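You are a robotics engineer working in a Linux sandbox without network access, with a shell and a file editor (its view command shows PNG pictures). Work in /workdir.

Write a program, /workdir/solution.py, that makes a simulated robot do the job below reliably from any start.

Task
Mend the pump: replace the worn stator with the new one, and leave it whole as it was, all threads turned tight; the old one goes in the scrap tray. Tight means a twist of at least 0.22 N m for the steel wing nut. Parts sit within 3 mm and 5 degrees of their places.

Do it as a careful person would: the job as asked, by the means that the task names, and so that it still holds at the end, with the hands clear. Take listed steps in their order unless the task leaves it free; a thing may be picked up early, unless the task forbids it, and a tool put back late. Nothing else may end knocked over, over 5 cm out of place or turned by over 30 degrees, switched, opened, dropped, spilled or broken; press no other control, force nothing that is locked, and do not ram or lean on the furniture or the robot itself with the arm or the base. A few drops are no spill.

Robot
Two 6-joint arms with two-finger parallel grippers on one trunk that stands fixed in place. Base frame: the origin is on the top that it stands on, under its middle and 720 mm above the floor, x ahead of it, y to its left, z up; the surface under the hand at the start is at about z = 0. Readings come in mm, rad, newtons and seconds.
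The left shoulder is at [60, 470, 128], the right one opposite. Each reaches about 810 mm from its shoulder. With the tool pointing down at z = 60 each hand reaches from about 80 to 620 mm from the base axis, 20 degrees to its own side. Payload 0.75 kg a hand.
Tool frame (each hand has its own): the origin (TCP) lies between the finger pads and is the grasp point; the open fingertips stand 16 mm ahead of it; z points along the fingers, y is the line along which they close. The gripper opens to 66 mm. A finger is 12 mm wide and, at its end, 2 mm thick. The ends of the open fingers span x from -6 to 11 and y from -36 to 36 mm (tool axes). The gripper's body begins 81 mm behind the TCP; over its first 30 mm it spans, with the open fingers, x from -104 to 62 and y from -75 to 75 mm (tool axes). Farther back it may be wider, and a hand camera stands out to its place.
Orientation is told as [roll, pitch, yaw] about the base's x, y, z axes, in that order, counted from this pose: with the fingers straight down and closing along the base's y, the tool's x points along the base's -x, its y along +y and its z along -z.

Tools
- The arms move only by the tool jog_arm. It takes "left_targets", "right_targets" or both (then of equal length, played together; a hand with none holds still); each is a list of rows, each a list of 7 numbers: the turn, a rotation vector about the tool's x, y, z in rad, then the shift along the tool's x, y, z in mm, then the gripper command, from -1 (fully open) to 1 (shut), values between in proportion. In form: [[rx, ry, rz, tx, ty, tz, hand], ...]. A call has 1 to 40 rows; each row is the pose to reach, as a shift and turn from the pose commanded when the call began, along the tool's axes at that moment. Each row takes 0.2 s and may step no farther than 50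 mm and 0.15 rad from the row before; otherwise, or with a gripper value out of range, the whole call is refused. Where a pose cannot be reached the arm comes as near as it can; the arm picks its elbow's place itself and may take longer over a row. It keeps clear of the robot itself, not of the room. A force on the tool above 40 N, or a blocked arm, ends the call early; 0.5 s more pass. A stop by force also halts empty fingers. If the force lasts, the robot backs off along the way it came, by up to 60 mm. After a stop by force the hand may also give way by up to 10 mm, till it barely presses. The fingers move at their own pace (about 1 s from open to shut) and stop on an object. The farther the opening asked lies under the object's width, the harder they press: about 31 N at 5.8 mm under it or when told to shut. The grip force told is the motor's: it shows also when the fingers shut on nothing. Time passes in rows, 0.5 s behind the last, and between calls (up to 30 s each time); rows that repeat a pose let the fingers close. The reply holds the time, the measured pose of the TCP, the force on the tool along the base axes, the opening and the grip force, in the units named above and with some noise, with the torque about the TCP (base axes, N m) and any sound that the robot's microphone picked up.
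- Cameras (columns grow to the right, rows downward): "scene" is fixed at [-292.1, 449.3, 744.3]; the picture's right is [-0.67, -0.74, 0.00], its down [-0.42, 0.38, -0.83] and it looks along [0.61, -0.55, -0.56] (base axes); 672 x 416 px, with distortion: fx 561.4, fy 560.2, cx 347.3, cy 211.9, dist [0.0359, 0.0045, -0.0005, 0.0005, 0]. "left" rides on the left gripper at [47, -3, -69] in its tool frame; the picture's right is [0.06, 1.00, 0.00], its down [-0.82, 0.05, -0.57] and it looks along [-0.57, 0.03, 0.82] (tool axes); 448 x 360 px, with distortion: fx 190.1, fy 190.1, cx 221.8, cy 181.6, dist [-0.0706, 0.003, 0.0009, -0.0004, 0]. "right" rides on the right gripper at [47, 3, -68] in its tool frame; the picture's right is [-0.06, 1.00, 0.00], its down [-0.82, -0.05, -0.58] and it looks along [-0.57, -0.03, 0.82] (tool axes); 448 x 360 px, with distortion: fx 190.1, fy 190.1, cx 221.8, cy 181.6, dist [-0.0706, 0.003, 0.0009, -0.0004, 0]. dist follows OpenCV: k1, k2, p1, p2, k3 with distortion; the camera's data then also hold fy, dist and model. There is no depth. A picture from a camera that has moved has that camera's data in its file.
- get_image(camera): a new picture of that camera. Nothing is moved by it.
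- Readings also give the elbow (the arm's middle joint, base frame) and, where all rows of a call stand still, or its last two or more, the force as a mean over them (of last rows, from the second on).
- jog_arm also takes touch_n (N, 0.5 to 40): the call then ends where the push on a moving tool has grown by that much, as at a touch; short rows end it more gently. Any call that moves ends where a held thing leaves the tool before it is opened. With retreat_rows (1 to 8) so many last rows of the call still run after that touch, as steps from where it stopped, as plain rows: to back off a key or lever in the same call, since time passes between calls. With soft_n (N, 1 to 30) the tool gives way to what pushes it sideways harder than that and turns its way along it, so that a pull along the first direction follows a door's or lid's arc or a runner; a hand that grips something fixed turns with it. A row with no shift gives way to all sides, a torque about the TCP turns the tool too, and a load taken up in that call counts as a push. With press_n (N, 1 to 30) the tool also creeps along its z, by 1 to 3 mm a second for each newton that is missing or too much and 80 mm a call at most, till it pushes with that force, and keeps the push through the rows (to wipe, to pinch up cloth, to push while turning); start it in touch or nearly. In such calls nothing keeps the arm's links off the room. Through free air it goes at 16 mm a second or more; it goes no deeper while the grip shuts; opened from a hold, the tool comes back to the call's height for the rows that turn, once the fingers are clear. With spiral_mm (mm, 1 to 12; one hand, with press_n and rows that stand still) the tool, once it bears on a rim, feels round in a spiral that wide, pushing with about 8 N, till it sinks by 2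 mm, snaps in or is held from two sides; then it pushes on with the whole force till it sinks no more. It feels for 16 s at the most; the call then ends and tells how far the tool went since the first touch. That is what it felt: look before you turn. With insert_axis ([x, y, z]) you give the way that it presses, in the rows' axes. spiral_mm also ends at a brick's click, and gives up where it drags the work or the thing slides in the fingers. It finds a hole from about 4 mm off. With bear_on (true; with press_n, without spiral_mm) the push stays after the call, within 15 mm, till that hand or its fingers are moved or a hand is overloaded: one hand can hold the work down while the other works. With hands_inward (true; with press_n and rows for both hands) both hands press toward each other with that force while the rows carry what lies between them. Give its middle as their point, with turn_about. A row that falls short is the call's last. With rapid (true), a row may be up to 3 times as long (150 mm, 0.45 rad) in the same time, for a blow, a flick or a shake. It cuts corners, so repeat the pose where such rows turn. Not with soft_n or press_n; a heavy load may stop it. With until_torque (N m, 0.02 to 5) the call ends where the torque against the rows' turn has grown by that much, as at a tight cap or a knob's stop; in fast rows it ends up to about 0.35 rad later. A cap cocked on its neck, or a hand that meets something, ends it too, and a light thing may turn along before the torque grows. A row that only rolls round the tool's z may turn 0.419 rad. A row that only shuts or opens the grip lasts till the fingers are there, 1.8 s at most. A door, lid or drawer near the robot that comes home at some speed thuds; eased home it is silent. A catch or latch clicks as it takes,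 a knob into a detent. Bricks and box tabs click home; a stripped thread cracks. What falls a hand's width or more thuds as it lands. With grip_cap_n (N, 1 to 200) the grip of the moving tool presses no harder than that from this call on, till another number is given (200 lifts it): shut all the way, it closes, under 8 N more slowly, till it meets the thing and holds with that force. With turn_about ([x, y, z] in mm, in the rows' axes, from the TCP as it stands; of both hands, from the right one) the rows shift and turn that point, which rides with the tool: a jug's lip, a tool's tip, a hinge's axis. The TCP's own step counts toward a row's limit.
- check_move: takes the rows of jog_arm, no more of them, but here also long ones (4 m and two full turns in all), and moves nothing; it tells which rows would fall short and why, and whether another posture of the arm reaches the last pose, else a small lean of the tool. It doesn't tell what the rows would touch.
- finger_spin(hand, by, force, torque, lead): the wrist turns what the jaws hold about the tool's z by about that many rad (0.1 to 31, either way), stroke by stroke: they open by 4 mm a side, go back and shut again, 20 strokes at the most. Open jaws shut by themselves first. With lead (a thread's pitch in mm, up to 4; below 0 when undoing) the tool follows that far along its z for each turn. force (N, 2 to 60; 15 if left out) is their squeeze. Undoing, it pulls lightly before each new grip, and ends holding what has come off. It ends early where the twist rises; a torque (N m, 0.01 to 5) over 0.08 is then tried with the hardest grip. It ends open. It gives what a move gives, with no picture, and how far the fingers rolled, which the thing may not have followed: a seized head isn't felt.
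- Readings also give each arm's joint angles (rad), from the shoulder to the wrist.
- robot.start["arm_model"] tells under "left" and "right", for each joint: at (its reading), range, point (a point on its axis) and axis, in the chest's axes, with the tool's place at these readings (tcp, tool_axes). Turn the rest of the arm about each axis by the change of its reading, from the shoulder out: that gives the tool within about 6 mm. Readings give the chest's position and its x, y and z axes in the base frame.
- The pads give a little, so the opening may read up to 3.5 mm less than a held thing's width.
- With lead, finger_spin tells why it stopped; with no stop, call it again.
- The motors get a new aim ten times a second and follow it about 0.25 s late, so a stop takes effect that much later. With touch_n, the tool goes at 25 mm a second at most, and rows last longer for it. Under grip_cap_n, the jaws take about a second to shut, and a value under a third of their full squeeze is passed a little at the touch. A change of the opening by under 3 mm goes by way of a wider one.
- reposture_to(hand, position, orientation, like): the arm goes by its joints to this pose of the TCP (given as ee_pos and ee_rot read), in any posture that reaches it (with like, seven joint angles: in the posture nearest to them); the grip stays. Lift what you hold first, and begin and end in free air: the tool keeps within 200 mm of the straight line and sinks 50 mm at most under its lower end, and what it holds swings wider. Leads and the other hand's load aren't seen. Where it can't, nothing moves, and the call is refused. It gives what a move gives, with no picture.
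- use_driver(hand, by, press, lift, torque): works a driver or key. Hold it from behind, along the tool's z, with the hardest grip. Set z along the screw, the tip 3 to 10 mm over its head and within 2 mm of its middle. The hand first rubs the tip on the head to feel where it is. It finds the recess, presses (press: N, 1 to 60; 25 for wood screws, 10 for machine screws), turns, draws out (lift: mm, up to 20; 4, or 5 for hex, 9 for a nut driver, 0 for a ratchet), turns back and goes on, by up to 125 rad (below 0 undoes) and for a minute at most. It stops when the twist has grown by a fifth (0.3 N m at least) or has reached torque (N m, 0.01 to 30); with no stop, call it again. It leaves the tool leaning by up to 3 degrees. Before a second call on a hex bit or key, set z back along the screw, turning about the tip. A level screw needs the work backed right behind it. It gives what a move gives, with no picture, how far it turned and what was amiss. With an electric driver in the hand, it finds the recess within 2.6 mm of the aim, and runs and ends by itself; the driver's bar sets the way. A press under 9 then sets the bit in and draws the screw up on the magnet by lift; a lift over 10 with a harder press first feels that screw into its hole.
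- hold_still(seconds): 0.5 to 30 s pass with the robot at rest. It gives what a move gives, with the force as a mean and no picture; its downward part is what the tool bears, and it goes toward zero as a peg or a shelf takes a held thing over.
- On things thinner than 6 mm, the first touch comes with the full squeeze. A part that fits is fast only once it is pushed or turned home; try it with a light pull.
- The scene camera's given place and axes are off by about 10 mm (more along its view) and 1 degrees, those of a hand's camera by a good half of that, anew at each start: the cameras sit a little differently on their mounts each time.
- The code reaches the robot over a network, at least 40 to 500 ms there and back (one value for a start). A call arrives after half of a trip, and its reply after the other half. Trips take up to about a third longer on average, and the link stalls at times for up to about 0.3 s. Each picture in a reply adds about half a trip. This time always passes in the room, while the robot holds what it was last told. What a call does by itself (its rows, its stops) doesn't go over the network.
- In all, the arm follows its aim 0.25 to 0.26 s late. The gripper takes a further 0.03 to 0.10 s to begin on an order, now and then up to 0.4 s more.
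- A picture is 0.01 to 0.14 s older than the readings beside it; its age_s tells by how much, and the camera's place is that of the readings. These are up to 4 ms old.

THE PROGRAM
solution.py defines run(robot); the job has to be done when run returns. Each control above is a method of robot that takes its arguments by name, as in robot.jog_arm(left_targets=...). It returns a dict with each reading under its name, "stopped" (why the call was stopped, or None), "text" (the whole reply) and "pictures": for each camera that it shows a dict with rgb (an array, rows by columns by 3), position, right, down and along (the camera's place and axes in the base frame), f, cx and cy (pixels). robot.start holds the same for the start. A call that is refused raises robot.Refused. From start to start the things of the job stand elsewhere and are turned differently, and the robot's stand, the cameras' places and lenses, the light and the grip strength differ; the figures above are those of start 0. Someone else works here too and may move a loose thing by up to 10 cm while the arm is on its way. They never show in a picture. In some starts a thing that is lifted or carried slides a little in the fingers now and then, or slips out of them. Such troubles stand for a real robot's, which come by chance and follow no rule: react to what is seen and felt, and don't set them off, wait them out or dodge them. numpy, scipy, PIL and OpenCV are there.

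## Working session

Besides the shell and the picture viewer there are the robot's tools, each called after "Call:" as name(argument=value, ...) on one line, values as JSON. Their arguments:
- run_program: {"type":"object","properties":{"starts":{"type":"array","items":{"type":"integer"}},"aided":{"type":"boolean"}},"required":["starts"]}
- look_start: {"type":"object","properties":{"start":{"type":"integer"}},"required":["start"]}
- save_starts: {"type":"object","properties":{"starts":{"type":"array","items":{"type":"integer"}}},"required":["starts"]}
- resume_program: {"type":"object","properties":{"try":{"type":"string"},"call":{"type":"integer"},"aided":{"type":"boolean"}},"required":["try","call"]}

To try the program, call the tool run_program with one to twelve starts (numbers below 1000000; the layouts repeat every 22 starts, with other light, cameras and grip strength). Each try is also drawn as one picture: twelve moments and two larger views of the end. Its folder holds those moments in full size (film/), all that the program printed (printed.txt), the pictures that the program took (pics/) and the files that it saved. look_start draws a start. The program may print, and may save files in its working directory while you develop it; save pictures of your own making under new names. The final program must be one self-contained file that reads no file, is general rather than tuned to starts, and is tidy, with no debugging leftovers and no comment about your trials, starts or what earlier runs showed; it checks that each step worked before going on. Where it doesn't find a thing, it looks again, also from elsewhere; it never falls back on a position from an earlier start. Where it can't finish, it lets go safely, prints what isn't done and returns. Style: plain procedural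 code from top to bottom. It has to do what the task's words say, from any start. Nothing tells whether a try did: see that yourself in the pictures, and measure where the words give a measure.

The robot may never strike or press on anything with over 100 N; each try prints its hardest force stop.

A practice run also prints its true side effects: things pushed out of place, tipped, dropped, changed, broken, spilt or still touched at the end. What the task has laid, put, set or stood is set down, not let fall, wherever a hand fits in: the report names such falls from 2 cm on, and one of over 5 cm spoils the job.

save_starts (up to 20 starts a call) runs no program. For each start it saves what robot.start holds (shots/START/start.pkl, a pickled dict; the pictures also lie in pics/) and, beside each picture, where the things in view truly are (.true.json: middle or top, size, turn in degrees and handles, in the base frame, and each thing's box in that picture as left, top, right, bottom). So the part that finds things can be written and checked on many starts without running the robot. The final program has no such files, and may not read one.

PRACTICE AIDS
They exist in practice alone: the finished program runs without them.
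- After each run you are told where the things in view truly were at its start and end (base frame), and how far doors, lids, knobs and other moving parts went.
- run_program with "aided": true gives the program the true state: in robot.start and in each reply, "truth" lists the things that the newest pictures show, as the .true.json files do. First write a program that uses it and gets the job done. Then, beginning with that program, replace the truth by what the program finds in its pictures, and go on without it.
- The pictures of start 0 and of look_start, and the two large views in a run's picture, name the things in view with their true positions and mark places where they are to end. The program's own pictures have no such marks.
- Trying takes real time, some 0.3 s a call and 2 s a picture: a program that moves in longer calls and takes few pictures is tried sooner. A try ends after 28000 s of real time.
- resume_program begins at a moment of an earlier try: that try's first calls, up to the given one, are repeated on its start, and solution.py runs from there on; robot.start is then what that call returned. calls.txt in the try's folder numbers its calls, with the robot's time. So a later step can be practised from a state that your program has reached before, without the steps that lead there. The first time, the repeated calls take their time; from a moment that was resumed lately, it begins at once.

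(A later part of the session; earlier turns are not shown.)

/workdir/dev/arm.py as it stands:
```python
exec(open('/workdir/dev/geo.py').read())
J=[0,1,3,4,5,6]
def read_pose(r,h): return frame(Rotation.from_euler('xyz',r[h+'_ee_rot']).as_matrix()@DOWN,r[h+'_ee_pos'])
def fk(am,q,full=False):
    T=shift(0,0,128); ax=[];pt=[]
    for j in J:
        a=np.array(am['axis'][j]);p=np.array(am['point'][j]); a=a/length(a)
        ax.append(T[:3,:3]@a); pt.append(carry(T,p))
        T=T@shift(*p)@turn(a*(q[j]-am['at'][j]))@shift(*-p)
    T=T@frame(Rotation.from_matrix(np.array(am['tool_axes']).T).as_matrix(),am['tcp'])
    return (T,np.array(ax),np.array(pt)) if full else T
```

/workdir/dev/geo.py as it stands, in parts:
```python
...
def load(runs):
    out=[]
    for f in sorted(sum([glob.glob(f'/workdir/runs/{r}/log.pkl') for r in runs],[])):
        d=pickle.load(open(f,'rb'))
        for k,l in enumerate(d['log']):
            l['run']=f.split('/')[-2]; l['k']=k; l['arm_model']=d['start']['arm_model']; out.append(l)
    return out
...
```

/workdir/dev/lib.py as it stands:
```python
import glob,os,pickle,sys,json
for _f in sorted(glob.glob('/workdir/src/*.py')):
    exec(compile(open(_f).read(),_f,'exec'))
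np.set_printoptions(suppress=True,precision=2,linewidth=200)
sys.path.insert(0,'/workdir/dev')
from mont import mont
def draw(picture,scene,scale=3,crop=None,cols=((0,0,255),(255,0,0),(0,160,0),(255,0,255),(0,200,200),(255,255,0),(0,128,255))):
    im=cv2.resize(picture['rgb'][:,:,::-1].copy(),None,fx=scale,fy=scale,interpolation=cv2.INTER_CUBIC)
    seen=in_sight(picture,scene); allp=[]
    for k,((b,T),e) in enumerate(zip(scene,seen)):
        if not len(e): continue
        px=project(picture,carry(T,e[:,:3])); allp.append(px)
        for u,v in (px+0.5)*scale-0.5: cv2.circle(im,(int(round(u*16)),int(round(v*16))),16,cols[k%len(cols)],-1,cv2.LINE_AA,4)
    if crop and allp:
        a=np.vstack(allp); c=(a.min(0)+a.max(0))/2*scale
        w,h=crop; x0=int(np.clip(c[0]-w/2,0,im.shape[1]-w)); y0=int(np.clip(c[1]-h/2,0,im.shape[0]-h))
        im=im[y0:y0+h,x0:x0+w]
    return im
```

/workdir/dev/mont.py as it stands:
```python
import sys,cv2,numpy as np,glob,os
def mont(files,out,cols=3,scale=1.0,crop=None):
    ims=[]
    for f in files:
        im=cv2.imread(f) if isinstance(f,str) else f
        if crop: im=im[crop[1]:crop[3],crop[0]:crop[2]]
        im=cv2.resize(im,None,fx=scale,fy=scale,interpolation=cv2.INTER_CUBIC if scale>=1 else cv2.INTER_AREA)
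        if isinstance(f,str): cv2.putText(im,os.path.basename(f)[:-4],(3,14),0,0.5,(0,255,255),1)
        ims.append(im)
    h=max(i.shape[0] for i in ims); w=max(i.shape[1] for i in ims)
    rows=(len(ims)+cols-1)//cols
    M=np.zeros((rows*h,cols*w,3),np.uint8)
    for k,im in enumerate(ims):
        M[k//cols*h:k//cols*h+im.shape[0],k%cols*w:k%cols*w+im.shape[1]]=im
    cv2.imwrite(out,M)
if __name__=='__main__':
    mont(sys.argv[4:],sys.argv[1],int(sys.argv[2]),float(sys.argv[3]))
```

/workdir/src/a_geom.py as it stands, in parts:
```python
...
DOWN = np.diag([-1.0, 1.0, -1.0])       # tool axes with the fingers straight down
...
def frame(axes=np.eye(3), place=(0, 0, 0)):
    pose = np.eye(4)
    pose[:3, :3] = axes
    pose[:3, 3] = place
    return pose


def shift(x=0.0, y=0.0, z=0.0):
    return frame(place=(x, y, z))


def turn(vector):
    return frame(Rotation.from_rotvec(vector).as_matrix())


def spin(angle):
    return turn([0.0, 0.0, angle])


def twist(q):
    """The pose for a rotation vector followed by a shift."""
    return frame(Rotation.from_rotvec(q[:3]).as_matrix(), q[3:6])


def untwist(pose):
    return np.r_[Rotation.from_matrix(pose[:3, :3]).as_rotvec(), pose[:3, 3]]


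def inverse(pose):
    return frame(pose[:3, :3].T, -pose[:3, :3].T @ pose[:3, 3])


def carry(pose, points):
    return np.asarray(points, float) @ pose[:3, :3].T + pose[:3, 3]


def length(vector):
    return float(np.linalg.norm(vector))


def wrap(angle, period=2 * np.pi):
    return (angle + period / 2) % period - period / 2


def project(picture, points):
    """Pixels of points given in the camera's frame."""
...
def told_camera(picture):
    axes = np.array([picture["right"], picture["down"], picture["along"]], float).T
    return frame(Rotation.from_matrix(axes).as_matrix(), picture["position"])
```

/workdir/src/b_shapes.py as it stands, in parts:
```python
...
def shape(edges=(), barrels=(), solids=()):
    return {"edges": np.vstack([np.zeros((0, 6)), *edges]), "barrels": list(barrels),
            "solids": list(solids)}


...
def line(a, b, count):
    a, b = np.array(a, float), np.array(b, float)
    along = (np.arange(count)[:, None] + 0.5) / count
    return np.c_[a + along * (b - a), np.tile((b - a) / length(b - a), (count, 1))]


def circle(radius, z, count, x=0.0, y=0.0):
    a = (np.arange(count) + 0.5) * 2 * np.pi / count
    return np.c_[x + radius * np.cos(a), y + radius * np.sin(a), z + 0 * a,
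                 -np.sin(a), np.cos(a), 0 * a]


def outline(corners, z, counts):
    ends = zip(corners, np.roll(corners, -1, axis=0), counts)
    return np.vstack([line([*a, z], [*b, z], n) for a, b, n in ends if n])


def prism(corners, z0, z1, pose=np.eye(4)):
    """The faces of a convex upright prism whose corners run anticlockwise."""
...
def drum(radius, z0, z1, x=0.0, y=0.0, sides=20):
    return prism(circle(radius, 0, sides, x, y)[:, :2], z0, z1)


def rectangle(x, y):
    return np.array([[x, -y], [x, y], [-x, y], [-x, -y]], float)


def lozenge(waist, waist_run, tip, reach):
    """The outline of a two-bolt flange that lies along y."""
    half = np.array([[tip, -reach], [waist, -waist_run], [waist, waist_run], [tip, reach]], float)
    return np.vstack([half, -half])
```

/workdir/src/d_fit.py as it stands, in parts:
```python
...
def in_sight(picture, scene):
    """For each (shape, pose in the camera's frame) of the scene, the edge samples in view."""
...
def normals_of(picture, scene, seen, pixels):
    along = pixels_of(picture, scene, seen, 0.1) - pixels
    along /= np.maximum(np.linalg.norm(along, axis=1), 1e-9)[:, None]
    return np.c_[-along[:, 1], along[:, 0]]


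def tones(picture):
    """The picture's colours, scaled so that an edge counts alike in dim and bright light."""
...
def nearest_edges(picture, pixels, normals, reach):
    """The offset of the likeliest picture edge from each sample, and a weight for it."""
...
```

```bash
cd /workdir; cat >> src/d_fit.py <<'EOF'


def edge_scores(picture, edges, poses):
    """For each pose (in the camera's frame), how well the edge samples run along picture edges."""
    if "grain" not in picture:
        smooth = cv2.GaussianBlur(tones(picture), (0, 0), 1.0)
        gx, gy = (cv2.Sobel(smooth, cv2.CV_32F, *way) / 8 for way in ((1, 0), (0, 1)))
        xx, xy, yy = (gx * gx).sum(axis=2), (gx * gy).sum(axis=2), (gy * gy).sum(axis=2)
        picture["grain"] = np.dstack([yy - xx, -2 * xy]) / (xx + yy + 12.0)[:, :, None]
    scores = []
    for batch in np.array_split(np.array(poses), len(poses) // 400 + 1):
        points = edges[:, :3] @ batch[:, :3, :3].transpose(0, 2, 1) + batch[:, None, :3, 3]
        ahead = points + 0.1 * edges[:, 3:] @ batch[:, :3, :3].transpose(0, 2, 1)
        pixels = project(picture, points.reshape(-1, 3))
        du, dv = (project(picture, ahead.reshape(-1, 3)) - pixels).T
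        heading = np.c_[du * du - dv * dv, 2 * du * dv] / (du * du + dv * dv + 1e-12)[:, None]
        spots = pixels.reshape(len(batch), -1, 2).astype(np.float32)
        grain = cv2.remap(picture["grain"], spots, None, cv2.INTER_LINEAR)
        scores.append((grain * heading.reshape(grain.shape)).sum(axis=2).mean(axis=1))
    return np.concatenate(scores)


def grid(*axes):
    return np.stack(np.meshgrid(*axes, indexing="ij"), axis=-1).reshape(-1, len(axes))


def twists(qs):
    poses = np.tile(np.eye(4), (len(qs), 1, 1))
    poses[:, :3, :3] = Rotation.from_rotvec(qs[:, :3]).as_matrix()
    poses[:, :3, 3] = qs[:, 3:]
    return poses
EOF
cat > /tmp/fing2.py <<'EOF'
exec(open('/workdir/dev/arm.py').read())
from scipy.optimize import least_squares
MO=pickle.load(open('/workdir/dev/MO.pkl','rb'))
L=[l for l in load(['005_start*']) if l['k']%26 in (0,1,2,7,12)]
F=dict(c0x=0.,c0y=-1,c1x=-15.8,c1y=0.6,a0x=8,a0y=4.5,a1x=15.5,a1y=22.7,t0x=5.5,t0y=1.5,t1x=0,t1y=-0.5,t0z=21,t1z=17,d0x=9.1,d0y=-.9,d1x=11,d1y=3.7,e0x=0.6,e0y=8.4,e1x=-14,e1y=23.)
def fm(f,op):
    e=[line([f['c0x'],f['c0y'],12],[f['c1x'],f['c1y'],-50],30),line([f['a0x'],f['a0y'],15],[f['a1x'],f['a1y'],-20],24),
       line([f['t0x'],f['t0y'],f['t0z']],[f['t1x'],f['t1y'],f['t1z']],8)]
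    e=np.vstack(e)+[0,op/2,0,0,0,0]
    return shape([e,e*[1,-1,1,1,-1,1]])
keys=sorted(MO); MM={}
for key in keys:
    S=[l for l in L if (l['run'],l['hand'])==key]
    for l in S: l['op']=l['reply'][key[1]+'_opening']
    qs=grid([0],[0],[0],*[np.arange(-6,6.1,1)]*3); P=inverse(MO[key])@twists(qs)
    sc=sum(edge_scores(l['pic'],fm(F,l['op'])['edges'],P) for l in S); i=sc.argmax(); MM[key]=inverse(P[i]); print(key,qs[i,3:],sc[i]/5)
free=[k for k in F if k[0] in 'cat' and k not in('t0z','t1z')]
for reach in (5,4,3,3,2,2,1.5,1.5,1,1,1):
    n=len(free)+6*len(keys); H=np.zeros((n,n)); b=np.zeros(n); H[:len(free),:len(free)]=np.eye(len(free))*0.02; tot=[]
    for l in L:
        key=(l['run'],l['hand']); i=len(free)+6*keys.index(key); pic=l['pic']; T=inverse(MM[key]); m=fm(F,l['op'])
        P=lambda m,T:project(pic,carry(T,m['edges'][:,:3]))
        px=P(m,T); nr=normals_of(pic,[(m,T)],[m['edges']],px); off,w=nearest_edges(pic,px,nr,reach)
        w=w*np.all((px>4)&(px<[443,355]),axis=1)/(1+(off/(0.7*reach))**2)**2
        Jm=np.zeros((len(px),n)); D=lambda p,h:((p-px)*nr).sum(1)/h
        for j,f in enumerate(free): Jm[:,j]=D(P(fm({**F,f:F[f]+.01},l['op']),T),.01)
        for j,h in enumerate([1e-5]*3+[1e-3]*3): Jm[:,i+j]=D(P(m,inverse(twist(np.eye(6)[j]*h)@MM[key])),h)
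        H+=(Jm.T*w)@Jm; b+=(Jm.T*w)@off; tot.append(np.abs(off[w>0]))
    for k,key in enumerate(keys):
        i=len(free)+6*k; W=1/np.array([.004,.004,.012,.7,.7,3])**2
        H[i:i+6,i:i+6]+=np.diag(W); b[i:i+6]-=W*untwist(MM[key]@inverse(MO[key]))
    d=np.linalg.solve(H,b)
    for j,f in enumerate(free): F[f]+=d[j]
    for k,key in enumerate(keys): MM[key]=twist(d[len(free)+6*k:][:6])@MM[key]
print(np.median(np.concatenate(tot)),{k:round(float(F[k]),2) for k in F if k[0] in 'cat'})
for key in keys:
    u=untwist(MM[key]@inverse(MO[key])); print(key,np.degrees(u[:3]),u[3:],MM[key][:3,3])
pickle.dump((F,MM),open('/workdir/dev/F.pkl','wb'))
mont([draw(l['pic'],[(fm(F,l['op']),inverse(MM[l['run'],l['hand']]))],3)[360:720,330:1000] for l in [L[i] for i in (0,2,10,12,30,32)]],'/tmp/a.png',2)
EOF
python3 /tmp/fing2.py
```

```text
('005_start0', 'left') [ 0. -1. -1.] 0.6976580028873443
('005_start0', 'right') [0. 0. 0.] 0.6832016471517411
('005_start2', 'left') [-1.  0.  2.] 0.7169067723506808
('005_start2', 'right') [ 0.  0. -2.] 0.7493219268861132
('005_start3', 'left') [ 0. -1. -1.] 0.7389692828167682
('005_start3', 'right') [ 0.  1. -2.] 0.7358944144750124
('005_start4', 'left') [-1.  0.  1.] 0.615785519087337
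('005_start4', 'right') [0. 1. 0.] 0.6601075292533394
('005_start5', 'left') [ 0. -1. -2.] 0.6344515236108542
('005_start5', 'right') [ 0.  1. -1.] 0.6860453078131555
('005_start9', 'left') [0. 0. 0.] 0.7253242922904872
('005_start9', 'right') [ 1. -1. -4.] 0.670140396464169
0.10184243235257487 {'c0x': -4.1, 'c0y': 0.7, 'c1x': -26.69, 'c1y': 7.02, 'a0x': 8.73, 'a0y': 3.5, 'a1x': 15.66, 'a1y': 18.97, 't0x': 27.87, 't0y': 0.6, 't1x': -14.19, 't1y': -0.27, 't0z': 21.0, 't1z': 17.0}
('005_start0', 'left') [-0.27 -0.01 -0.25] [-0.24  0.16 -0.21] [ 46.98  -3.81 -66.84]
('005_start0', 'right') [ 0.21  0.02 -0.58] [-0.58 -0.03  0.99] [ 39.93  -1.56 -57.46]
('005_start2', 'left') [-0.11 -0.05  0.17] [ 0.39  0.09 -1.35] [ 43.51  -5.28 -60.02]
('005_start2', 'right') [-0.08 -0.    0.14] [0.19 0.27 0.57] [ 48.36   6.11 -72.66]
('005_start3', 'left') [-0.14  0.01 -0.98] [ 0.03 -0.31 -0.36] [ 46.4  -10.23 -63.34]
('005_start3', 'right') [ 0.12  0.05 -0.24] [ 0.11 -0.74  0.04] [ 54.25   6.51 -76.38]
('005_start4', 'left') [-0.05 -0.02 -0.59] [ 0.12 -0.24  0.03] [ 36.15   5.89 -54.86]
('005_start4', 'right') [ 0.2  -0.07 -0.5 ] [-0.21 -0.15  0.77] [ 37.9    9.56 -55.49]
('005_start5', 'left') [-0.11  0.03 -0.7 ] [0.1  0.14 0.16] [ 50.85  -0.84 -66.14]
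('005_start5', 'right') [0.07 0.01 1.12] [ 0.11  0.07 -0.27] [ 45.61   7.05 -62.92]
('005_start9', 'left') [-0.14 -0.07  0.69] [ 0.    0.18 -0.46] [ 44.75  -1.44 -60.82]
('005_start9', 'right') [-0.02  0.11 -1.09] [-0.02  0.1   0.25] [ 60.3   -0.41 -68.35]
```

View /tmp/a.png

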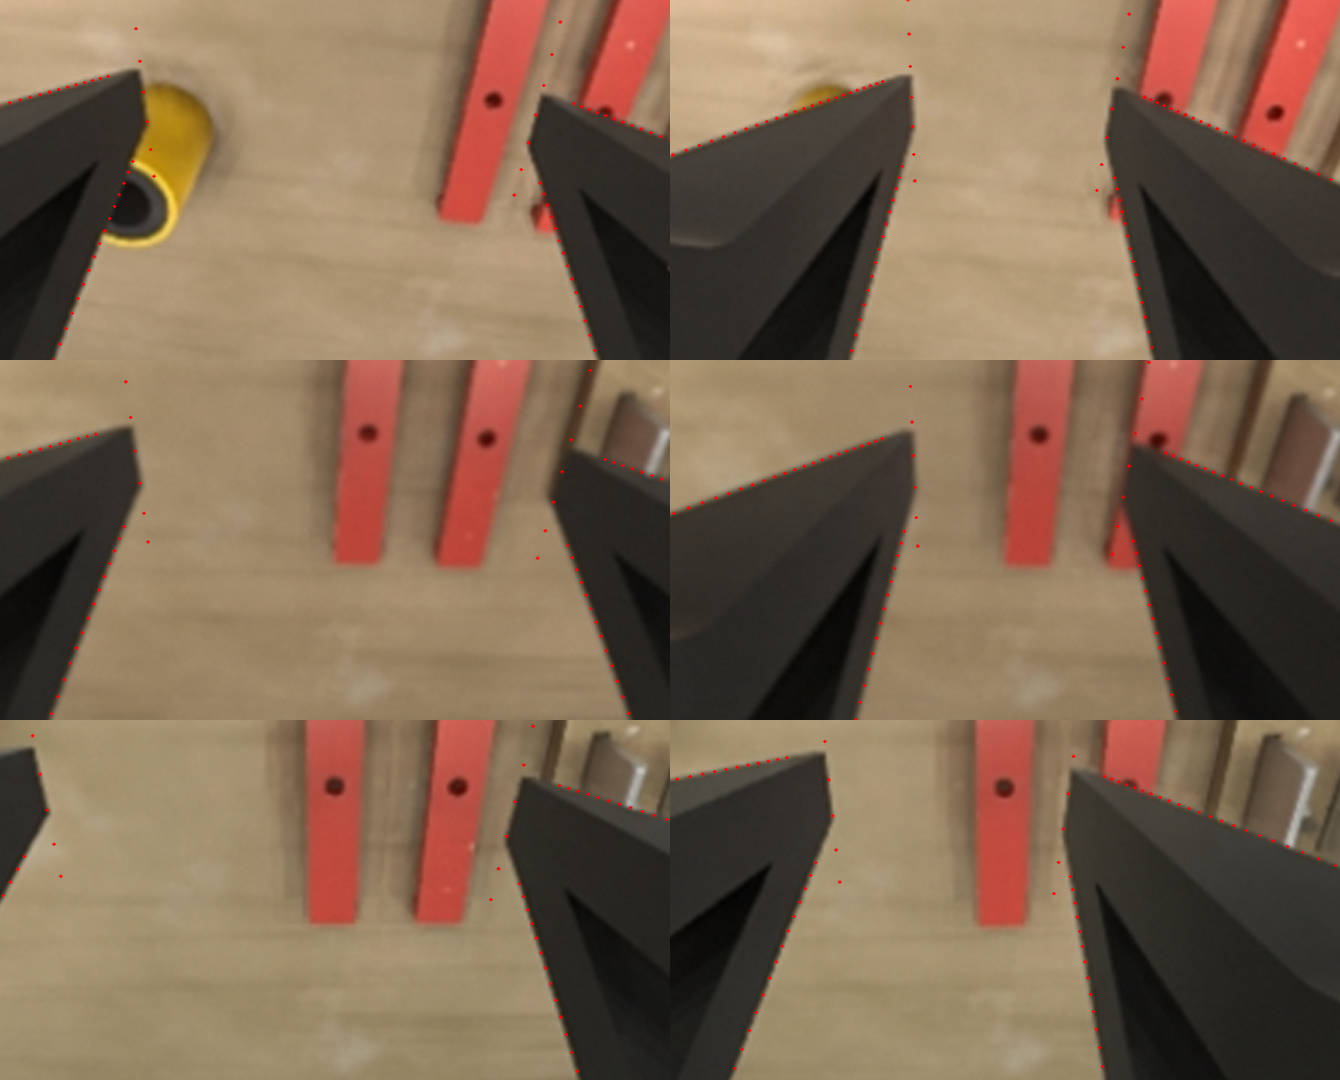

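```bash
cd /workdir; sed -i "s/t0x=5.5,t0y=1.5,t1x=0,t1y=-0.5,t0z=21,t1z=17/t0x=7,t0y=0.2,t1x=-1,t1y=0,t0z=18.9,t1z=18.3/; s/k not in('t0z','t1z')/k not in('t0x','t1x')/; s/c0x=0.,c0y=-1,c1x=-15.8,c1y=0.6,a0x=8,a0y=4.5,a1x=15.5,a1y=22.7/c0x=-4.1,c0y=.7,c1x=-26.7,c1y=7,a0x=8.7,a0y=3.5,a1x=15.7,a1y=19/" /tmp/fing2.py; python3 /tmp/fing2.py | sed -n 13,16p; cp /tmp/fing2.py dev/fing2.py
python3 - <<'EOF'
exec(open('/workdir/dev/arm.py').read())
L=pickle.load(open('/workdir/dev/poses005.pkl','rb'))
for run,h in (('005_start0','left'),('005_start3','right'),('005_start9','right')):
  prev=None; print(run,h)
  for l in L:
    if l['run']==run and l['hand']==h:
        r=l['reply']; q=np.array(r[h+'_joint angles']); F,ax,pt=fk(l['arm_model'][h],q,True); E=read_pose(r,h)
        Cm=frame(l['cmd'][1],l['cmd'][0]); e=np.r_[untwist(E@inverse(Cm))[:3],E[:3,3]-Cm[:3,3]]
        Jm=np.vstack([ax.T,np.cross(ax,E[:3,3]-pt).T]); dq=np.linalg.solve(Jm,e)
        tau=Jm.T@np.r_[np.array(r[h+'_wrist_torque'])*1000,r[h+'_mean force']]/1000
        if prev is not None and l['k']%26 in (6,7,10,14,15,16,17,18,19,20,21,22,23,24,25): print(''.join('+' if d>.02 else '-' if d<-.02 else '.' for d in (q-prev)[J]),'lag mrad',(dq*1000).round(0),'tau',tau.round(2),'pos',e[3:].round(1))
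        prev=q
EOF
```

```text
0.10326705992039974 {'c0x': -4.07, 'c0y': 0.68, 'c1x': -26.72, 'c1y': 7.03, 'a0x': 8.74, 'a0y': 3.43, 'a1x': 15.69, 'a1y': 18.86, 't0x': 7.0, 't0y': 0.1, 't1x': -1.0, 't1y': -0.02, 't0z': 18.57, 't1z': 18.34}
('005_start0', 'left') [-0.29 -0.   -0.25] [-0.23  0.17 -0.25] [ 46.98  -3.83 -66.88]
('005_start0', 'right') [ 0.25  0.01 -0.58] [-0.59 -0.04  1.03] [ 39.92  -1.54 -57.41]
('005_start2', 'left') [-0.11 -0.04  0.17] [ 0.4   0.08 -1.41] [ 43.51  -5.29 -60.08]
005_start0 left
.....- lag mrad [-4. -0. -2. -1.  5.  6.] tau [-0.19  0.1   0.32 -0.06  0.25  0.06] pos [1.5 1.5 0.7]
.....- lag mrad [-4. -1. -1. -1.  2.  6.] tau [-0.04 -0.11 -0.19 -0.04 -0.14  0.04] pos [1.7 1.1 0.7]
.....+ lag mrad [-2.  0. -0.  0.  6. -4.] tau [-0.06  0.35  0.74 -0.05  0.48 -0.03] pos [ 0.3  1.4 -0.1]
.....+ lag mrad [-0.  0.  1. -3.  4. -4.] tau [-0.14  0.2   0.51 -0.06  0.32 -0.04] pos [ 0.1  1.2 -0.5]
++-.+- lag mrad [-4. -7.  9.  0. -1. 10.] tau [-0.1   0.51  1.11 -0.02  0.79  0.04] pos [1.1 2.4 1. ]
+-+--- lag mrad [-1. 15. -4. -5.  6. 11.] tau [ 0.08 -0.17 -0.95  0.   -0.66  0.06] pos [ 1.6 -0.4 -5.6]
--++-- lag mrad [ 7. 11.  1. -7.  3.  9.] tau [ 0.11 -0.1  -0.85  0.02 -0.56  0.03] pos [-2.1 -1.4 -6.1]
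--+++- lag mrad [ 0.  2.  6.  5. -5. -4.] tau [ 0.    0.08 -0.73  0.09 -0.54  0.02] pos [-1.  -0.2 -2.5]
+-+--+ lag mrad [  2.   2.   0. -21.  -2.  23.] tau [-0.22  0.04 -0.56 -0.06 -0.27  0.  ] pos [ 1.   0.2 -0.6]
+.+-++ lag mrad [ -7. -12.   2.  -9.  -3.   3.] tau [-0.15 -0.4  -0.46 -0.14 -0.02 -0.02] pos [2.5 0.9 4.3]
-+++-- lag mrad [  8. -10.  -4. -17.   2.  16.] tau [ 0.1  -0.34 -0.45 -0.03 -0.13 -0.  ] pos [-0.6 -2.5  5.1]
.+-++- lag mrad [  8. -11.  16.  -8.  -7.  -3.] tau [ 0.08  0.13  0.76  0.    0.44 -0.03] pos [-2.3  2.8 -0.5]
.--.+. lag mrad [ 6.  1. 21. -8. -8. -3.] tau [-0.02  0.32  0.25 -0.05 -0.06 -0.03] pos [-1.2  2.5 -6.7]
-+-.+- lag mrad [  5. -19.  25.   0.  -6.   4.] tau [-0.05  0.29  0.99 -0.01  0.62  0.02] pos [-4.9  2.6  0.8]
--++-- lag mrad [ 5. 12.  0.  6. -3. -3.] tau [ 0.    0.22 -0.56  0.07 -0.43  0.02] pos [-1.6 -2.5 -4.5]
005_start3 right
.....- lag mrad [-4. -1.  1. -3.  3.  7.] tau [-0.11  0.15  0.44 -0.01  0.31  0.02] pos [ 1.7 -1.9  0. ]
.....- lag mrad [-2.  3. -3. -3.  4.  8.] tau [0.06 0.25 0.58 0.09 0.39 0.01] pos [ 1.4 -0.7 -0.3]
.....+ lag mrad [ 0.  4. -5. -7.  2. -4.] tau [-0.03 -0.28 -0.39 -0.05 -0.18 -0.08] pos [ 1.5  0.2 -0.3]
.....+ lag mrad [ 1.  4. -5. -4.  5. -6.] tau [-0.19  0.05  0.43 -0.1   0.32 -0.03] pos [ 0.6  0.  -0.4]
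++-.+- lag mrad [-2.  0.  4. -6.  3.  6.] tau [-0.04  0.64  1.16  0.02  0.78  0.03] pos [ 1.3 -2.  -1.2]
+-+--- lag mrad [ -1.  20. -13.  -3.  11.   8.] tau [ 0.26 -0.07 -0.92  0.09 -0.69  0.06] pos [ 1.9  1.3 -5.5]
--++-- lag mrad [  6.  15.  -6. -14.   5.  12.] tau [ 0.24 -0.1  -0.87  0.05 -0.58 -0.02] pos [ 0.2  2.  -5.6]
--+++- lag mrad [  1.  14. -12.  -8.   1.   3.] tau [ 0.02 -0.03 -0.8   0.1  -0.54  0.03] pos [ 3.1  2.  -1.9]
+-+--+ lag mrad [-15.   4.  -2.  11.  -0. -27.] tau [-0.29 -0.02 -0.56 -0.06 -0.22  0.01] pos [ 4.5 -1.3 -0.4]
+.+-++ lag mrad [-3. -6. -6. -9.  8. -2.] tau [-0.02 -0.3  -0.28 -0.06 -0.03  0.  ] pos [2.8 0.2 5. ]
-+++-- lag mrad [ -2.  -4. -12. -10.   5.   4.] tau [ 0.12 -0.17 -0.15  0.02 -0.03  0.02] pos [2.6 3.4 5.6]
.+-++- lag mrad [  6.  -5.   8. -14.  -2.   0.] tau [ 0.07  0.07  0.55 -0.01  0.34 -0.04] pos [-0.1 -1.9 -0.4]
.--.+. lag mrad [  6.   5.  17. -12.  -3.   1.] tau [ 0.04  0.4   0.35 -0.02 -0.01  0.04] pos [-0.5 -2.3 -7. ]
-+-.+- lag mrad [  2. -13.  18.  -4.  -1.   4.] tau [-0.06  0.47  1.05 -0.03  0.58  0.03] pos [-2.9 -3.1  0.5]
--++-- lag mrad [ 5. 13. -9. -0.  3.  6.] tau [ 0.02  0.06 -0.67  0.11 -0.44  0.02] pos [ 0.1  2.7 -2.4]
005_start9 right
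.....- lag mrad [-1.  1. -1. -0. -6.  6.] tau [-0.01 -0.27 -0.19  0.06  0.    0.04] pos [ 1.2  0.9 -0.3]
.....- lag mrad [-1.  1.  1. -1. -7.  6.] tau [-0.01 -0.24 -0.37  0.05 -0.17  0.01] pos [ 1.2  0.7 -0.8]
.....+ lag mrad [-1.  3. -1.  1. -3. -5.] tau [-0.07  0.02  0.05  0.    0.06  0.  ] pos [ 0.8  0.8 -0.8]
.....+ lag mrad [-1.  2. -1. -0. -2. -4.] tau [-0.07  0.14  0.12 -0.05  0.03 -0.02] pos [ 0.5  0.4 -0.8]
++-.+- lag mrad [-3. -6. 10. -4. -1.  3.] tau [-0.1   0.18  0.7  -0.11  0.58 -0.01] pos [ 1.2 -2.6  0.1]
+-+--- lag mrad [-5. 19. -8. -1.  4.  4.] tau [-0.03  0.03 -0.72  0.   -0.56  0.03] pos [ 3.1  1.2 -6.4]
--++-- lag mrad [ 6. 16. -4. -7.  1. 10.] tau [ 0.14 -0.06 -0.78  0.08 -0.52  0.06] pos [-0.8  2.8 -6.5]
--+++- lag mrad [ 6. 11. -8. -3.  3. 10.] tau [-0.11  0.01 -0.59  0.02 -0.43  0.03] pos [-0.5  2.5 -2.2]
+-+--+ lag mrad [-3.  6. -1. -9. -5.  2.] tau [ 0.04  0.09 -0.58  0.01 -0.31  0.  ] pos [ 2.   0.2 -1.2]
+.+-++ lag mrad [-1. -9.  3. -4.  6.  2.] tau [-0.1  -0.22 -0.2  -0.02  0.02  0.05] pos [ 1.4 -2.1  2.1]
-+++-- lag mrad [  9. -11.  -5. -24.   4.  30.] tau [ 0.13 -0.22 -0.29 -0.02 -0.09 -0.  ] pos [0.1 2.6 5.9]
.+-++- lag mrad [  9. -10.  11.  -9.  -5.   4.] tau [ 0.02  0.02  0.56 -0.01  0.35 -0.01] pos [-2.3 -1.8  0.7]
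.--.+. lag mrad [ 7.  8. 11. -9. -1.  6.] tau [ 0.03  0.48  0.26 -0.04 -0.09 -0.01] pos [-1.1 -1.1 -6.3]
-+-.+- lag mrad [ 6. -9. 13.  4. -5.  9.] tau [0.05 0.22 0.82 0.03 0.53 0.04] pos [-4.   0.4  0.1]
--++-- lag mrad [ 4. 15. -5.  2. -3.  0.] tau [ 0.06  0.19 -0.46  0.05 -0.36 -0.01] pos [ 0.1  2.7 -4.5]
```

```bash
cd /workdir; python3 - <<'EOF'
s=open('src/a_geom.py').read()
s=s.replace("    return frame(Rotation.from_rotvec(vector).as_matrix())","    return frame(cv2.Rodrigues(np.array(vector, float))[0])")
s=s.replace("    return frame(Rotation.from_rotvec(q[:3]).as_matrix(), q[3:6])","    return shift(*q[3:6]) @ turn(q[:3])")
open('src/a_geom.py','w').write(s)
EOF
cat > src/c_parts.py <<'EOF'
# ---------------------------------------------------------------- the things of the job
# The pump's frame lies on the bench under the rotor, with the rods along y and the inlet along x.
# A loose part's frame lies in the middle of its underside. Sizes are in mm.

ROD_Y = 62.0
ROD_TOP = 150.5
SEAT = {"stator": 44.0, "ring": 116.0, "flange": 128.0, "nut": 140.0}
FINGERTIP = np.array([3.0, 0.0, 18.5])


def pump_shape():
    plate, body = rectangle(59.4, 94.4), lozenge(36.0, 5.0, 12.0, 75.4)
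    runs = [20, 0, 20, 4] * 2
    return shape(
        [outline(plate, 7.4, [40, 28, 40, 28]), outline(body, 44.0, runs),
         outline(body, 33.0, runs), circle(39.7, 8.6, 40)],
        [(0, y, 4.0, 46, 138, 24) for y in (-ROD_Y, ROD_Y)],
        [prism(plate, 0, 7.4), prism(body, 33, 44), drum(28, 0, 33, sides=12)]
        + [drum(4, 44, ROD_TOP, 0, y, 8) for y in (-ROD_Y, ROD_Y)])


def stator_shape():
    return shape([circle(25.7, 0, 40), circle(25.7, 72, 40), circle(15, 72, 24)],
                 [(0, 0, 25.7, 2, 70, 18)], [drum(25.7, 0, 72)])


def ring_shape():
    return shape([circle(25.7, 0.3, 40), circle(25.7, 12, 48), circle(13, 12, 32)],
                 [(0, 0, 25.7, 1, 11, 4)], [drum(25.7, 0.3, 12)])


def flange_shape():
    plate = lozenge(25.1, 8.0, 8.6, 75.2)
    runs = [20, 0, 20, 4] * 2
    return shape([outline(plate, 0.5, runs), outline(plate, 12, runs), circle(15.8, 12, 24),
                  circle(15.5, 50.8, 32), circle(10.6, 50.8, 24)],
                 [(0, 0, 15.8, 14, 32, 8)], [prism(plate, 0.5, 12), drum(15.5, 12, 50.8)])


def nut_shape():
    return shape([circle(7.9, 0, 16), circle(7.9, 11.2, 16)], [],
                 [drum(7.9, 0, 11.2, sides=12), prism(rectangle(2.5, 20), 4, 23)])


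def finger_shape(opening):
    """The outline edges of both fingers, in the tool's frame."""
    edges = np.vstack([line([-4.07, 0.68, 12], [-26.72, 7.03, -50], 30),
                       line([8.74, 3.43, 15], [15.69, 18.86, -20], 24),
                       line([7.0, 0.1, 18.57], [-1.0, 0.0, 18.34], 8)]) + [0, opening / 2, 0, 0, 0, 0]
    return shape([edges, edges * [1, -1, 1, 1, -1, 1]])


def finger_mask(picture, mount, opening):
    """The pixels that the fingers cover, with a margin."""
    blade = np.array([[8, 0, 18.6], [-2, 0, 18.4], [8, 2, 18.6], [-30, 8, -60], [-30, 34, -60],
                      [19, 27, -38], [19, 5, -38]], float)
    knuckle = np.array([[x, y, z] for x, z in ((17, -26), (25, -38), (29, -50), (-25, -60))
                        for y in (5, 34)], float)
    mask = np.zeros(picture["rgb"].shape[:2], np.uint8)
    for side in (-1, 1):
        for corners in (blade, knuckle):
            corners = carry(inverse(mount), (corners + [0, opening / 2, 0]) * [1, side, 1])
            points = np.vstack([corners + t * (corner - corners)
                                for corner in corners for t in (0.1, 0.25, 0.5, 1)])
            hull = cv2.convexHull(project(picture, points[points[:, 2] > 4]).astype(np.int32))
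            cv2.fillConvexPoly(mask, hull, 1)
    return cv2.dilate(mask, cv2.getStructuringElement(cv2.MORPH_ELLIPSE, (7, 7))) > 0


SHAPES = {"pump": pump_shape(), "stator": stator_shape(), "ring": ring_shape(),
          "flange": flange_shape(), "nut": nut_shape()}
EOF
cat > src/e_arm.py <<'EOF'
# ---------------------------------------------------------------- the arms
# The motors' readings differ from the truth by an offset in each joint, a sag and a shift of the
# arm's foot. These are worked out from pictures of the pump, so poses here are true ones.

JOINTS = [0, 1, 3, 4, 5, 6]
ERROR_SPREAD = np.r_[[0.035] * 6, [8.0] * 3, [0.02] * 2, [0.003] * 2, [0.01], [0.5] * 2, [2.0]]


def new_arm(job, name):
    start = job["reply"]
    model = start["arm_model"][name]
    chest = frame(Rotation.from_matrix(np.transpose(start["chest axes"])).as_matrix(),
                  start["chest position"])
    axes = np.array(model["axis"])[JOINTS] @ chest[:3, :3].T
    tool = frame(Rotation.from_matrix(np.transpose(model["tool_axes"])).as_matrix(), model["tcp"])
    arm = {"job": job, "name": name, "side": 1 if name == "left" else -1,
           "zero": np.array(model["at"])[JOINTS], "range": np.array(model["range"])[JOINTS],
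           "axes": axes / np.linalg.norm(axes, axis=1)[:, None],
           "points": carry(chest, np.array(model["point"])[JOINTS]), "tool": chest @ tool,
           "errors": np.zeros(len(ERROR_SPREAD)), "fixes": [], "grip": -1.0, "held": None}
    arm["aim"] = read_pose(arm)
    arm["mount"] = inverse(arm["aim"]) @ told_camera(start["pictures"][name])
    return arm


def reading(arm, name):
    return np.array(arm["job"]["reply"][f"{arm['name']}_{name}"], float)


def read_pose(arm):
    axes = Rotation.from_euler("xyz", reading(arm, "ee_rot")).as_matrix() @ DOWN
    return frame(axes, reading(arm, "ee_pos"))


def chain(arm, joints):
    """The tool's pose at these joint angles, and its turn and shift for each joint's turn."""
    pose, axes, points = np.eye(4), [], []
    for axis, point, angle in zip(arm["axes"], arm["points"], joints - arm["zero"]):
        axes.append(pose[:3, :3] @ axis)
        points.append(carry(pose, point))
        step = turn(axis * angle)
        step[:3, 3] = point - step[:3, :3] @ point
        pose = pose @ step
    pose = pose @ arm["tool"]
    return pose, np.c_[axes, np.cross(axes, pose[:3, 3] - np.array(points))].T


def gap(pose, goal):
    """The turn and shift, along the base's axes, that lead from one pose to the other."""
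    return np.r_[cv2.Rodrigues(goal[:3, :3] @ pose[:3, :3].T)[0].ravel(), goal[:3, 3] - pose[:3, 3]]


def solve(pose_at, arm, goal, joints):
    """The joint angles, near the given ones, at which pose_at gives the goal."""
    scale = np.array([200.0] * 3 + [1.0] * 3)
    for _ in range(40):
        miss = gap(pose_at(joints), goal) * scale
        if length(miss) < 0.01:
            break
        slopes = chain(arm, joints)[1] * scale[:, None]
        step = np.linalg.solve(slopes.T @ slopes + 20 * np.eye(6), slopes.T @ miss)
        joints = joints + step * min(1.0, 0.4 / np.abs(step).max())
        joints[:5] = np.clip(joints[:5], arm["range"][:5, 0] + 0.05, arm["range"][:5, 1] - 0.05)
    return joints


def motor_joints(arm, pose):
    """The joint angles for a pose as the motors would read it."""
    return solve(lambda q: chain(arm, q)[0], arm, pose, reading(arm, "joint angles")[JOINTS])


def joints_now(arm):
    return motor_joints(arm, read_pose(arm))


def modelled_pose(arm, joints, errors):
    bends = errors[:6].copy()
    bends[1] += errors[9] * np.sin(joints[1])
    bends[2] += errors[10] * np.sin(joints[1] + joints[2])
    return shift(*errors[6:9]) @ chain(arm, joints + bends)[0] @ twist(errors[11:])


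def true_pose(arm, joints):
    """Where the tool truly is at these readings: the model, and what it left at nearby fixes."""
    pose = modelled_pose(arm, joints, arm["errors"])
    if not arm["fixes"]:
        return pose
    apart = (arm["fix_joints"] - joints) / [0.15, 0.2, 0.3, 0.4, 0.4, 0.8]
    weights = np.exp(-0.5 * (apart ** 2).sum(axis=1)) * arm["fix_weights"]
    rest = weights @ arm["fix_rests"] / (weights.sum() + 0.02)
    return frame(turn(rest[:3])[:3, :3] @ pose[:3, :3], pose[:3, 3] + rest[3:])


def tool_pose(arm):
    return true_pose(arm, joints_now(arm))


def learn(arm, pose):
    """Takes in that the tool is now truly at this pose."""
    arm["fixes"].append((joints_now(arm), pose))
    joints = np.array([q for q, _ in arm["fixes"]])
    age = np.arange(len(joints))[::-1]
    crowd = np.exp(-0.5 * (((joints[:, None] - joints) / 0.15) ** 2).sum(axis=2))
    chosen = [k for k in range(len(joints)) if crowd[k, k + 1:].sum() < 0.8]
    noise = np.array([0.003] * 3 + [0.6] * 3)

    def rests(errors, among):
        return np.array([gap(modelled_pose(arm, joints[k], errors), arm["fixes"][k][1]) for k in among])

    for _ in range(3 if len(joints) < 4 else 1):
        miss = rests(arm["errors"], chosen) / noise
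        slopes = np.array([(miss - rests(arm["errors"] + nudge, chosen) / noise).ravel() * 1e3
                           for nudge in np.diag(ERROR_SPREAD * 1e-3)])
        trust = np.repeat(1 / (1 + (miss ** 2).sum(axis=1) / 60) if len(joints) > 6 else np.ones(len(miss)), 6)
        step = np.linalg.solve((slopes * trust) @ slopes.T + np.eye(len(slopes)),
                               (slopes * trust) @ miss.ravel() - arm["errors"] / ERROR_SPREAD)
        arm["errors"] = arm["errors"] + step * ERROR_SPREAD
    arm["fix_joints"] = joints
    arm["fix_rests"] = rests(arm["errors"], range(len(joints)))
    arm["fix_weights"] = 0.3 ** np.minimum(age, 3)


def joints_for(arm, goal, near=None):
    """The readings at which the tool is truly at the goal."""
    if near is None:
        near = joints_now(arm)
    joints = solve(lambda q: true_pose(arm, q), arm, goal, near)
    joints[5] = wrap(joints[5])
    return joints


def reaches(arm, goal):
    joints = joints_for(arm, goal)
    miss = gap(true_pose(arm, joints), goal)
    return length(miss[3:]) < 1 and length(miss[:3]) < 0.01 and joints[2] > 0.3 and abs(joints[5]) < 3.0


def call(job, tool, **arguments):
    job["reply"] = getattr(job["robot"], tool)(**arguments)
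    return job["reply"]


def grip_for(opening):
    return float(np.clip(1 - opening / 33.0, -1, 1))


def play(arm, poses, grips=None, **options):
    """Sends the arm through these poses, given as the motors would read them, a row each."""
    grips = [arm["grip"]] * len(poses) if grips is None else grips
    while poses:
        rows = []
        for pose, grip in zip(poses[:40], grips):
            row = untwist(inverse(arm["aim"]) @ pose)
            if length(row[:3]) > 2.8:
                break
            rows.append([float(value) for value in (*row, grip)])
        reply = call(arm["job"], "jog_arm", **{arm["name"] + "_targets": rows}, **options)
        arm["aim"], arm["grip"] = poses[len(rows) - 1], rows[-1][6]
        poses, grips = poses[len(rows):], grips[len(rows):]
        if reply["stopped"]:
            arm["aim"] = read_pose(arm)
            break
    return reply["stopped"]


def way_to(arm, start, end, pace):
    """Rows from the joint angles start to end, along which the tool's middle goes straight."""
    first, last = chain(arm, start)[0], chain(arm, end)[0]
    roll = (end[5] - start[5]) * np.sign(arm["axes"][5] @ arm["tool"][:3, 2])
    swing = untwist(inverse(first) @ last @ spin(-roll))[:3]
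    count = int(max(length(last[:3, 3] - first[:3, 3]) / pace,
                    length(swing + [0, 0, roll]) / 0.12, length(swing) / 0.12, abs(roll) / 0.2)) + 1
    while True:
        poses = [frame((first @ turn(swing * t) @ spin(roll * t))[:3, :3],
                       first[:3, 3] + t * (last[:3, 3] - first[:3, 3]))
                 for t in np.arange(count + 1) / count]
        if max(length(gap(a, b)[:3]) for a, b in zip(poses, poses[1:])) < 0.13:
            return poses[1:]
        count += 1


def move(arm, *goals, pace=25.0, **options):
    """Moves the tool straight from goal to goal."""
    joints, poses = motor_joints(arm, arm["aim"]), []
    for goal in goals:
        end = joints_for(arm, goal, joints)
        poses += way_to(arm, joints, end, pace)
        joints = end
    poses[-1:] = [poses[-1]] * 2
    return play(arm, poses, **options)


def set_jaws(arm, opening, rows=2, **options):
    play(arm, [arm["aim"]] * rows, [grip_for(opening)] * rows, **options)
    return float(reading(arm, "opening"))


def pointing(place, heading, lean=0.0):
    """A tool pose whose camera looks toward the heading, the fingers leaning that way too."""
    return shift(*place) @ spin(heading) @ turn([0, -lean, 0]) @ frame(DOWN)
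EOF
cat > src/f_see.py <<'EOF'
# ---------------------------------------------------------------- seeing

def photograph(job, camera):
    return dict(job["robot"].get_image(camera=camera)["pictures"][camera])


def hand_picture(arm):
    picture = photograph(arm["job"], arm["name"])
    picture["blind"] = finger_mask(picture, arm["mount"], reading(arm, "opening"))
    return picture


def camera_pose(arm):
    return tool_pose(arm) @ arm["mount"]


def calibrate_mount(arm):
    """Finds the hand camera's true place on the gripper from the outline of the fingers."""
    pictures, fingers = [], []
    for opening in (40.0, 66.0):
        set_jaws(arm, opening, rows=4)
        pictures.append(photograph(arm["job"], arm["name"]))
        fingers.append(finger_shape(reading(arm, "opening")))
    told = inverse(arm["mount"])
    offsets = grid([0], [0], [0], np.arange(-16, 17, 1.5), np.arange(-16, 17, 1.5), np.arange(-26, 27, 2.0))
    scores = sum(edge_scores(p, f["edges"][::3], twists(offsets) @ told) for p, f in zip(pictures, fingers))
    best = (0.0, None)
    for k in np.argsort(-scores)[:3]:
        q, matches = fit(pictures, lambda q: [[(f, twist(q) @ told)] for f in fingers],
                         [0.01] * 3 + [10.0] * 3, start=offsets[k])
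        best = max(best, (matches[0][1], q), key=lambda entry: entry[0])
    if best[0] > 0.6:
        arm["mount"] = inverse(twist(best[1]) @ told)
    return best[0]


def pump_scene(job):
    """The pump and the parts on it, with their poses in the base frame."""
    return [(SHAPES["pump"], job["pump"])] + [
        (SHAPES[part["kind"]], part["pose"]) for part in job["parts"].values() if part["on_pump"]]


def share(matches):
    counts, shares = np.array(matches, float).T
    return float(counts @ shares / max(counts.sum(), 1))


def sight_pump(arm, picture, wide=False):
    """The camera's pose from a picture of the pump, and how well the pump's edges matched."""
    scene = pump_scene(arm["job"])
    guess = camera_pose(arm)
    pivot = shift(*carry(inverse(guess), carry(arm["job"]["pump"], [0, 0, 90])))
    starts = [inverse(guess)]
    if wide:
        seen = in_sight(picture, [(body, starts[0] @ pose) for body, pose in scene])
        edges = np.vstack([np.c_[carry(pose, e[:, :3]), e[:, 3:] @ pose[:3, :3].T]
                           for (_, pose), e in zip(scene, seen)])
        if len(edges) < 60:
            return guess, 0.0
        pans = np.arange(-0.16, 0.161, 0.009)
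        turns = twists(grid(pans, pans, [-0.07, 0, 0.07], [0], [0], [0]))
        starts = []
        for offset in ([0, 0, 0], [0, 0, 12], [0, 0, -12], [14, 0, 0], [-14, 0, 0], [0, 14, 0], [0, -14, 0]):
            poses = turns @ shift(*offset) @ inverse(guess)
            scores = edge_scores(picture, edges[::4], poses)
            starts.append((scores.max(), poses[scores.argmax()]))
        starts = [pose for _, pose in sorted(starts, key=lambda entry: -entry[0])]
    best = (guess, 0.0)
    for start in starts:
        def view(q):
            return pivot @ twist(q) @ inverse(pivot) @ start
        q, matches = fit([picture], lambda q: [[(body, view(q) @ pose) for body, pose in scene]],
                         [0.05] * 3 + [10.0] * 3 if wide else [0.01] * 3 + [2.0] * 3,
                         reaches=(5, 4, 3, 2, 1.5, 1, 1) if wide else (3, 2, 1.5, 1, 1))
        if sum(count for count, _ in matches) >= 60 and share(matches) > best[1]:
            best = (inverse(view(q)), share(matches))
        if best[1] > 0.68:
            break
    return best


def take_bearings(arm):
    """Takes a picture and, if it shows the pump, learns from it where the hand truly is."""
    picture = hand_picture(arm)
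    camera, match = sight_pump(arm, picture, wide=len(arm["fixes"]) < 2)
    if match < 0.62 and len(arm["fixes"]) >= 2:
        camera, match = max((camera, match), sight_pump(arm, picture, wide=True), key=lambda e: e[1])
    picture["sure"] = match >= 0.62
    picture["match"] = match
    picture["surprise"] = gap(tool_pose(arm), camera @ inverse(arm["mount"]))
    if picture["sure"]:
        learn(arm, camera @ inverse(arm["mount"]))
    picture["camera"] = camera if picture["sure"] else camera_pose(arm)
    return picture
EOF
cat > dev/x.py <<'EOF'
# helpers for experiments (run inside the robot process)
import os
os.environ['OMP_NUM_THREADS']='1'; os.environ['OPENBLAS_NUM_THREADS']='1'
exec(open('/workdir/dev/lib.py').read())
def aided_job(robot):
    P=np.array([t for t in robot.start['truth'] if t['name']=='worn stator'][0]['centre'])*[1,1,0]
    job={'robot':robot,'reply':robot.start,'pump':shift(*P)}
    job['parts']={n:dict(kind=k,pose=job['pump']@shift(0,y,SEAT[k]),on_pump=True) for n,k,y in (('old','stator',0),('ring','ring',0),('flange','flange',0),('nut+','nut',62),('nut-','nut',-62))}
    job['arms']={n:new_arm(job,n) for n in ('left','right')}
    return job
def f(a,n=1): return np.round(np.array(a,float),n).tolist()
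def fix(arm,tag=''):
    p=take_bearings(arm); s=p['surprise']
    print(tag,'fix',arm['name'][0],round(p['match'],2),'surprise',f(np.degrees(s[:3])),f(s[3:]))
    return p
def save(job,name='state.pkl'):
    r=job.pop('robot'); rp=job['reply']; job['reply']={k:v for k,v in rp.items() if k!='pictures'}
    pickle.dump(job,open(name,'wb')); job['robot']=r; job['reply']=rp
def restore(robot,path):
    job=pickle.load(open(path,'rb')); job['robot']=robot; job['reply']=robot.start; return job
def truth(job,name):
    return [(t['centre'],t['yaw'],t['tilt']) for t in job['reply'].get('truth',[]) if name in t['name'] and 'centre' in t]
EOF
cat > solution.py <<'EOF'
exec(open('/workdir/dev/x.py').read())
def run(robot):
    job=aided_job(robot); P=job['pump'][:3,3]
    L,R=job['arms']['left'],job['arms']['right']
    move(L,pointing([260,300,300],0))
    print(calibrate_mount(R),f(R['mount'][:3,3]))
    for p,h,l in (([0,-90,240],0.6,0),([-20,-30,230],1.0,0.4),([0,-62,205],-0.5,0),([0,-62,205],2.6,0),([0,-62,200],1.1,0)):
        move(R,pointing(P+p,h,l)); fix(R)
    def lag(): return (joints_now(R)-motor_joints(R,R['aim']))*1000
    q0=joints_now(R); print('lag',f(lag(),0))
    a0=motor_joints(R,R['aim'])
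    # ramp of all joints together, one step a call
    for d in list(range(0,25,4))+list(range(24,-25,-4))+list(range(-24,1,4)):
        play(R,[chain(R,q0+np.array([1,1,-1,1,1,1])*d/1000)[0]]*2)
        print(d,f((joints_now(R)-q0)*1000*[1,1,-1,1,1,1],0),f(reading(R,'mean force')))
    for k in range(3):
        call(job,'hold_still',seconds=3); print('rest',f((joints_now(R)-q0)*1000*[1,1,-1,1,1,1],0))
    fix(R)
    # touch test on the nut hub
    move(R,pointing(P+[0,-62,200],0)); set_jaws(R,0,4); fix(R)
    T=tool_pose(R); a=R['aim']; print('aim',f(a[:3,3]),'read',f(read_pose(R)[:3,3]))
    poses=[shift(0,0,-3*k)@a for k in range(1,20)]
    play(R,poses,touch_n=5); print(job['reply']['stopped']); print('read',f(read_pose(R)[:3,3]),'true',f(tool_pose(R)[:3,3]-P),f(reading(R,'contact_force')))
    fix(R); print('true',f(tool_pose(R)[:3,3]-P))
    play(R,[R['aim']]*3); print('null',f(read_pose(R)[:3,3]),f(reading(R,'mean force')))
    play(R,[shift(0,0,20)@R['aim']]*3); print('up20',f(read_pose(R)[:3,3]),f(reading(R,'mean force')))
    move(R,pointing(P+[0,-62,220],0))
EOF
```

```text
(no output)
```

Call:
run_program(starts=[9], aided=true)

```text
start 9: the program crashed; ended at 32 s after 17 calls; force stops 0; side effects: none; picture: runs/006_start9/film.png
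truly, at the start (base frame, mm): new stator middle [206.0, 192.0, 36.0], turned -68.0 degrees; pump seal ring middle [277.0, 0.0, 122.0], turned -90.0 degrees; pump outlet flange middle [277.0, 0.0, 153.0], turned -90.0 degrees; steel wing nut middle [277.0, 62.0, 151.0], turned -90.0 degrees; steel wing nut middle [277.0, -62.0, 151.0], turned -90.0 degrees; worn stator middle [277.0, 0.0, 80.0], turned -90.0 degrees; scrap tray top [302.0, -259.0, 4.0], turned -101.0 degrees; scrap tray middle [302.0, -259.0, 20.0], turned -101.0 degrees; mould yoke middle [325.0, 369.0, 9.0], turned -90.0 degrees
truly, at the end (base frame, mm): new stator middle [206.0, 192.0, 36.0], turned -68.0 degrees; pump seal ring middle [277.0, 0.0, 122.0], turned -90.0 degrees; pump outlet flange middle [277.0, 0.0, 153.0], turned -90.0 degrees; steel wing nut middle [277.0, 62.0, 151.0], turned -90.0 degrees; steel wing nut middle [277.0, -62.0, 151.0], turned -90.0 degrees; worn stator middle [277.0, 0.0, 80.0], turned -90.0 degrees; scrap tray top [302.0, -259.0, 4.0], turned -101.0 degrees; scrap tray middle [302.0, -259.0, 20.0], turned -101.0 degrees; mould yoke middle [325.0, 369.0, 9.0], turned -90.0 degrees; mould yoke middle [325.0, 425.0, 9.0], turned -90.0 degrees; mould partition middle [242.0, 487.0, 29.0], turned -90.0 degrees; mould partition middle [328.0, 487.0, 29.0], turned -90.0 degrees; mould partition middle [242.0, 529.0, 29.0], turned -90.0 degrees; mould partition middle [328.0, 529.0, 29.0], turned -90.0 degrees; mould partition middle [242.0, 571.0, 29.0], turned -90.0 degrees; mould partition middle [328.0, 571.0, 29.0], turned -90.0 degrees
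0.9750037650815649 [60.2, -0.6, -68.5]
 fix r 0.87 surprise [0.8, 0.3, -5.5] [-2.2, 2.2, 1.4]
 fix r 0.8 surprise [0.1, 0.3, 0.1] [-1.1, -1.8, -0.8]
 fix r 0.81 surprise [-0.1, -0.3, 0.0] [0.1, 0.2, -0.7]
 fix r 0.79 surprise [0.1, 0.1, -0.0] [-0.1, -0.0, 0.1]
 fix r 0.8 surprise [0.1, 0.0, -0.0] [0.2, 0.1, -0.4]
lag [3.0, -0.0, -8.0, -1.0, 0.0, -6.0]
Traceback (most recent call last):
  File "solution.py", line 15, in run
    print(d,f((joints_now(R)-q0)*1000*[1,1,-1,1,1,1],0),f(reading(R,'mean force')))
                                                          ~~~~~~~^^^^^^^^^^^^^^^^
  File "/workdir/src/e_arm.py", line 27, in reading
    return np.array(arm["job"]["reply"][f"{arm['name']}_{name}"], float)
                    ~~~~~~~~~~~~~~~~~~~^^^^^^^^^^^^^^^^^^^^^^^^^
KeyError: 'right_mean force'
```

```bash
cd /workdir; sed -i "s/\[chain(R,q0+np.array(\[1,1,-1,1,1,1\])\*d\/1000)\[0\]\]\*2/[chain(R,q0+np.array([1,1,-1,1,1,1])*d\/1000)[0]]*3/" solution.py
```

```text
(no output)
```

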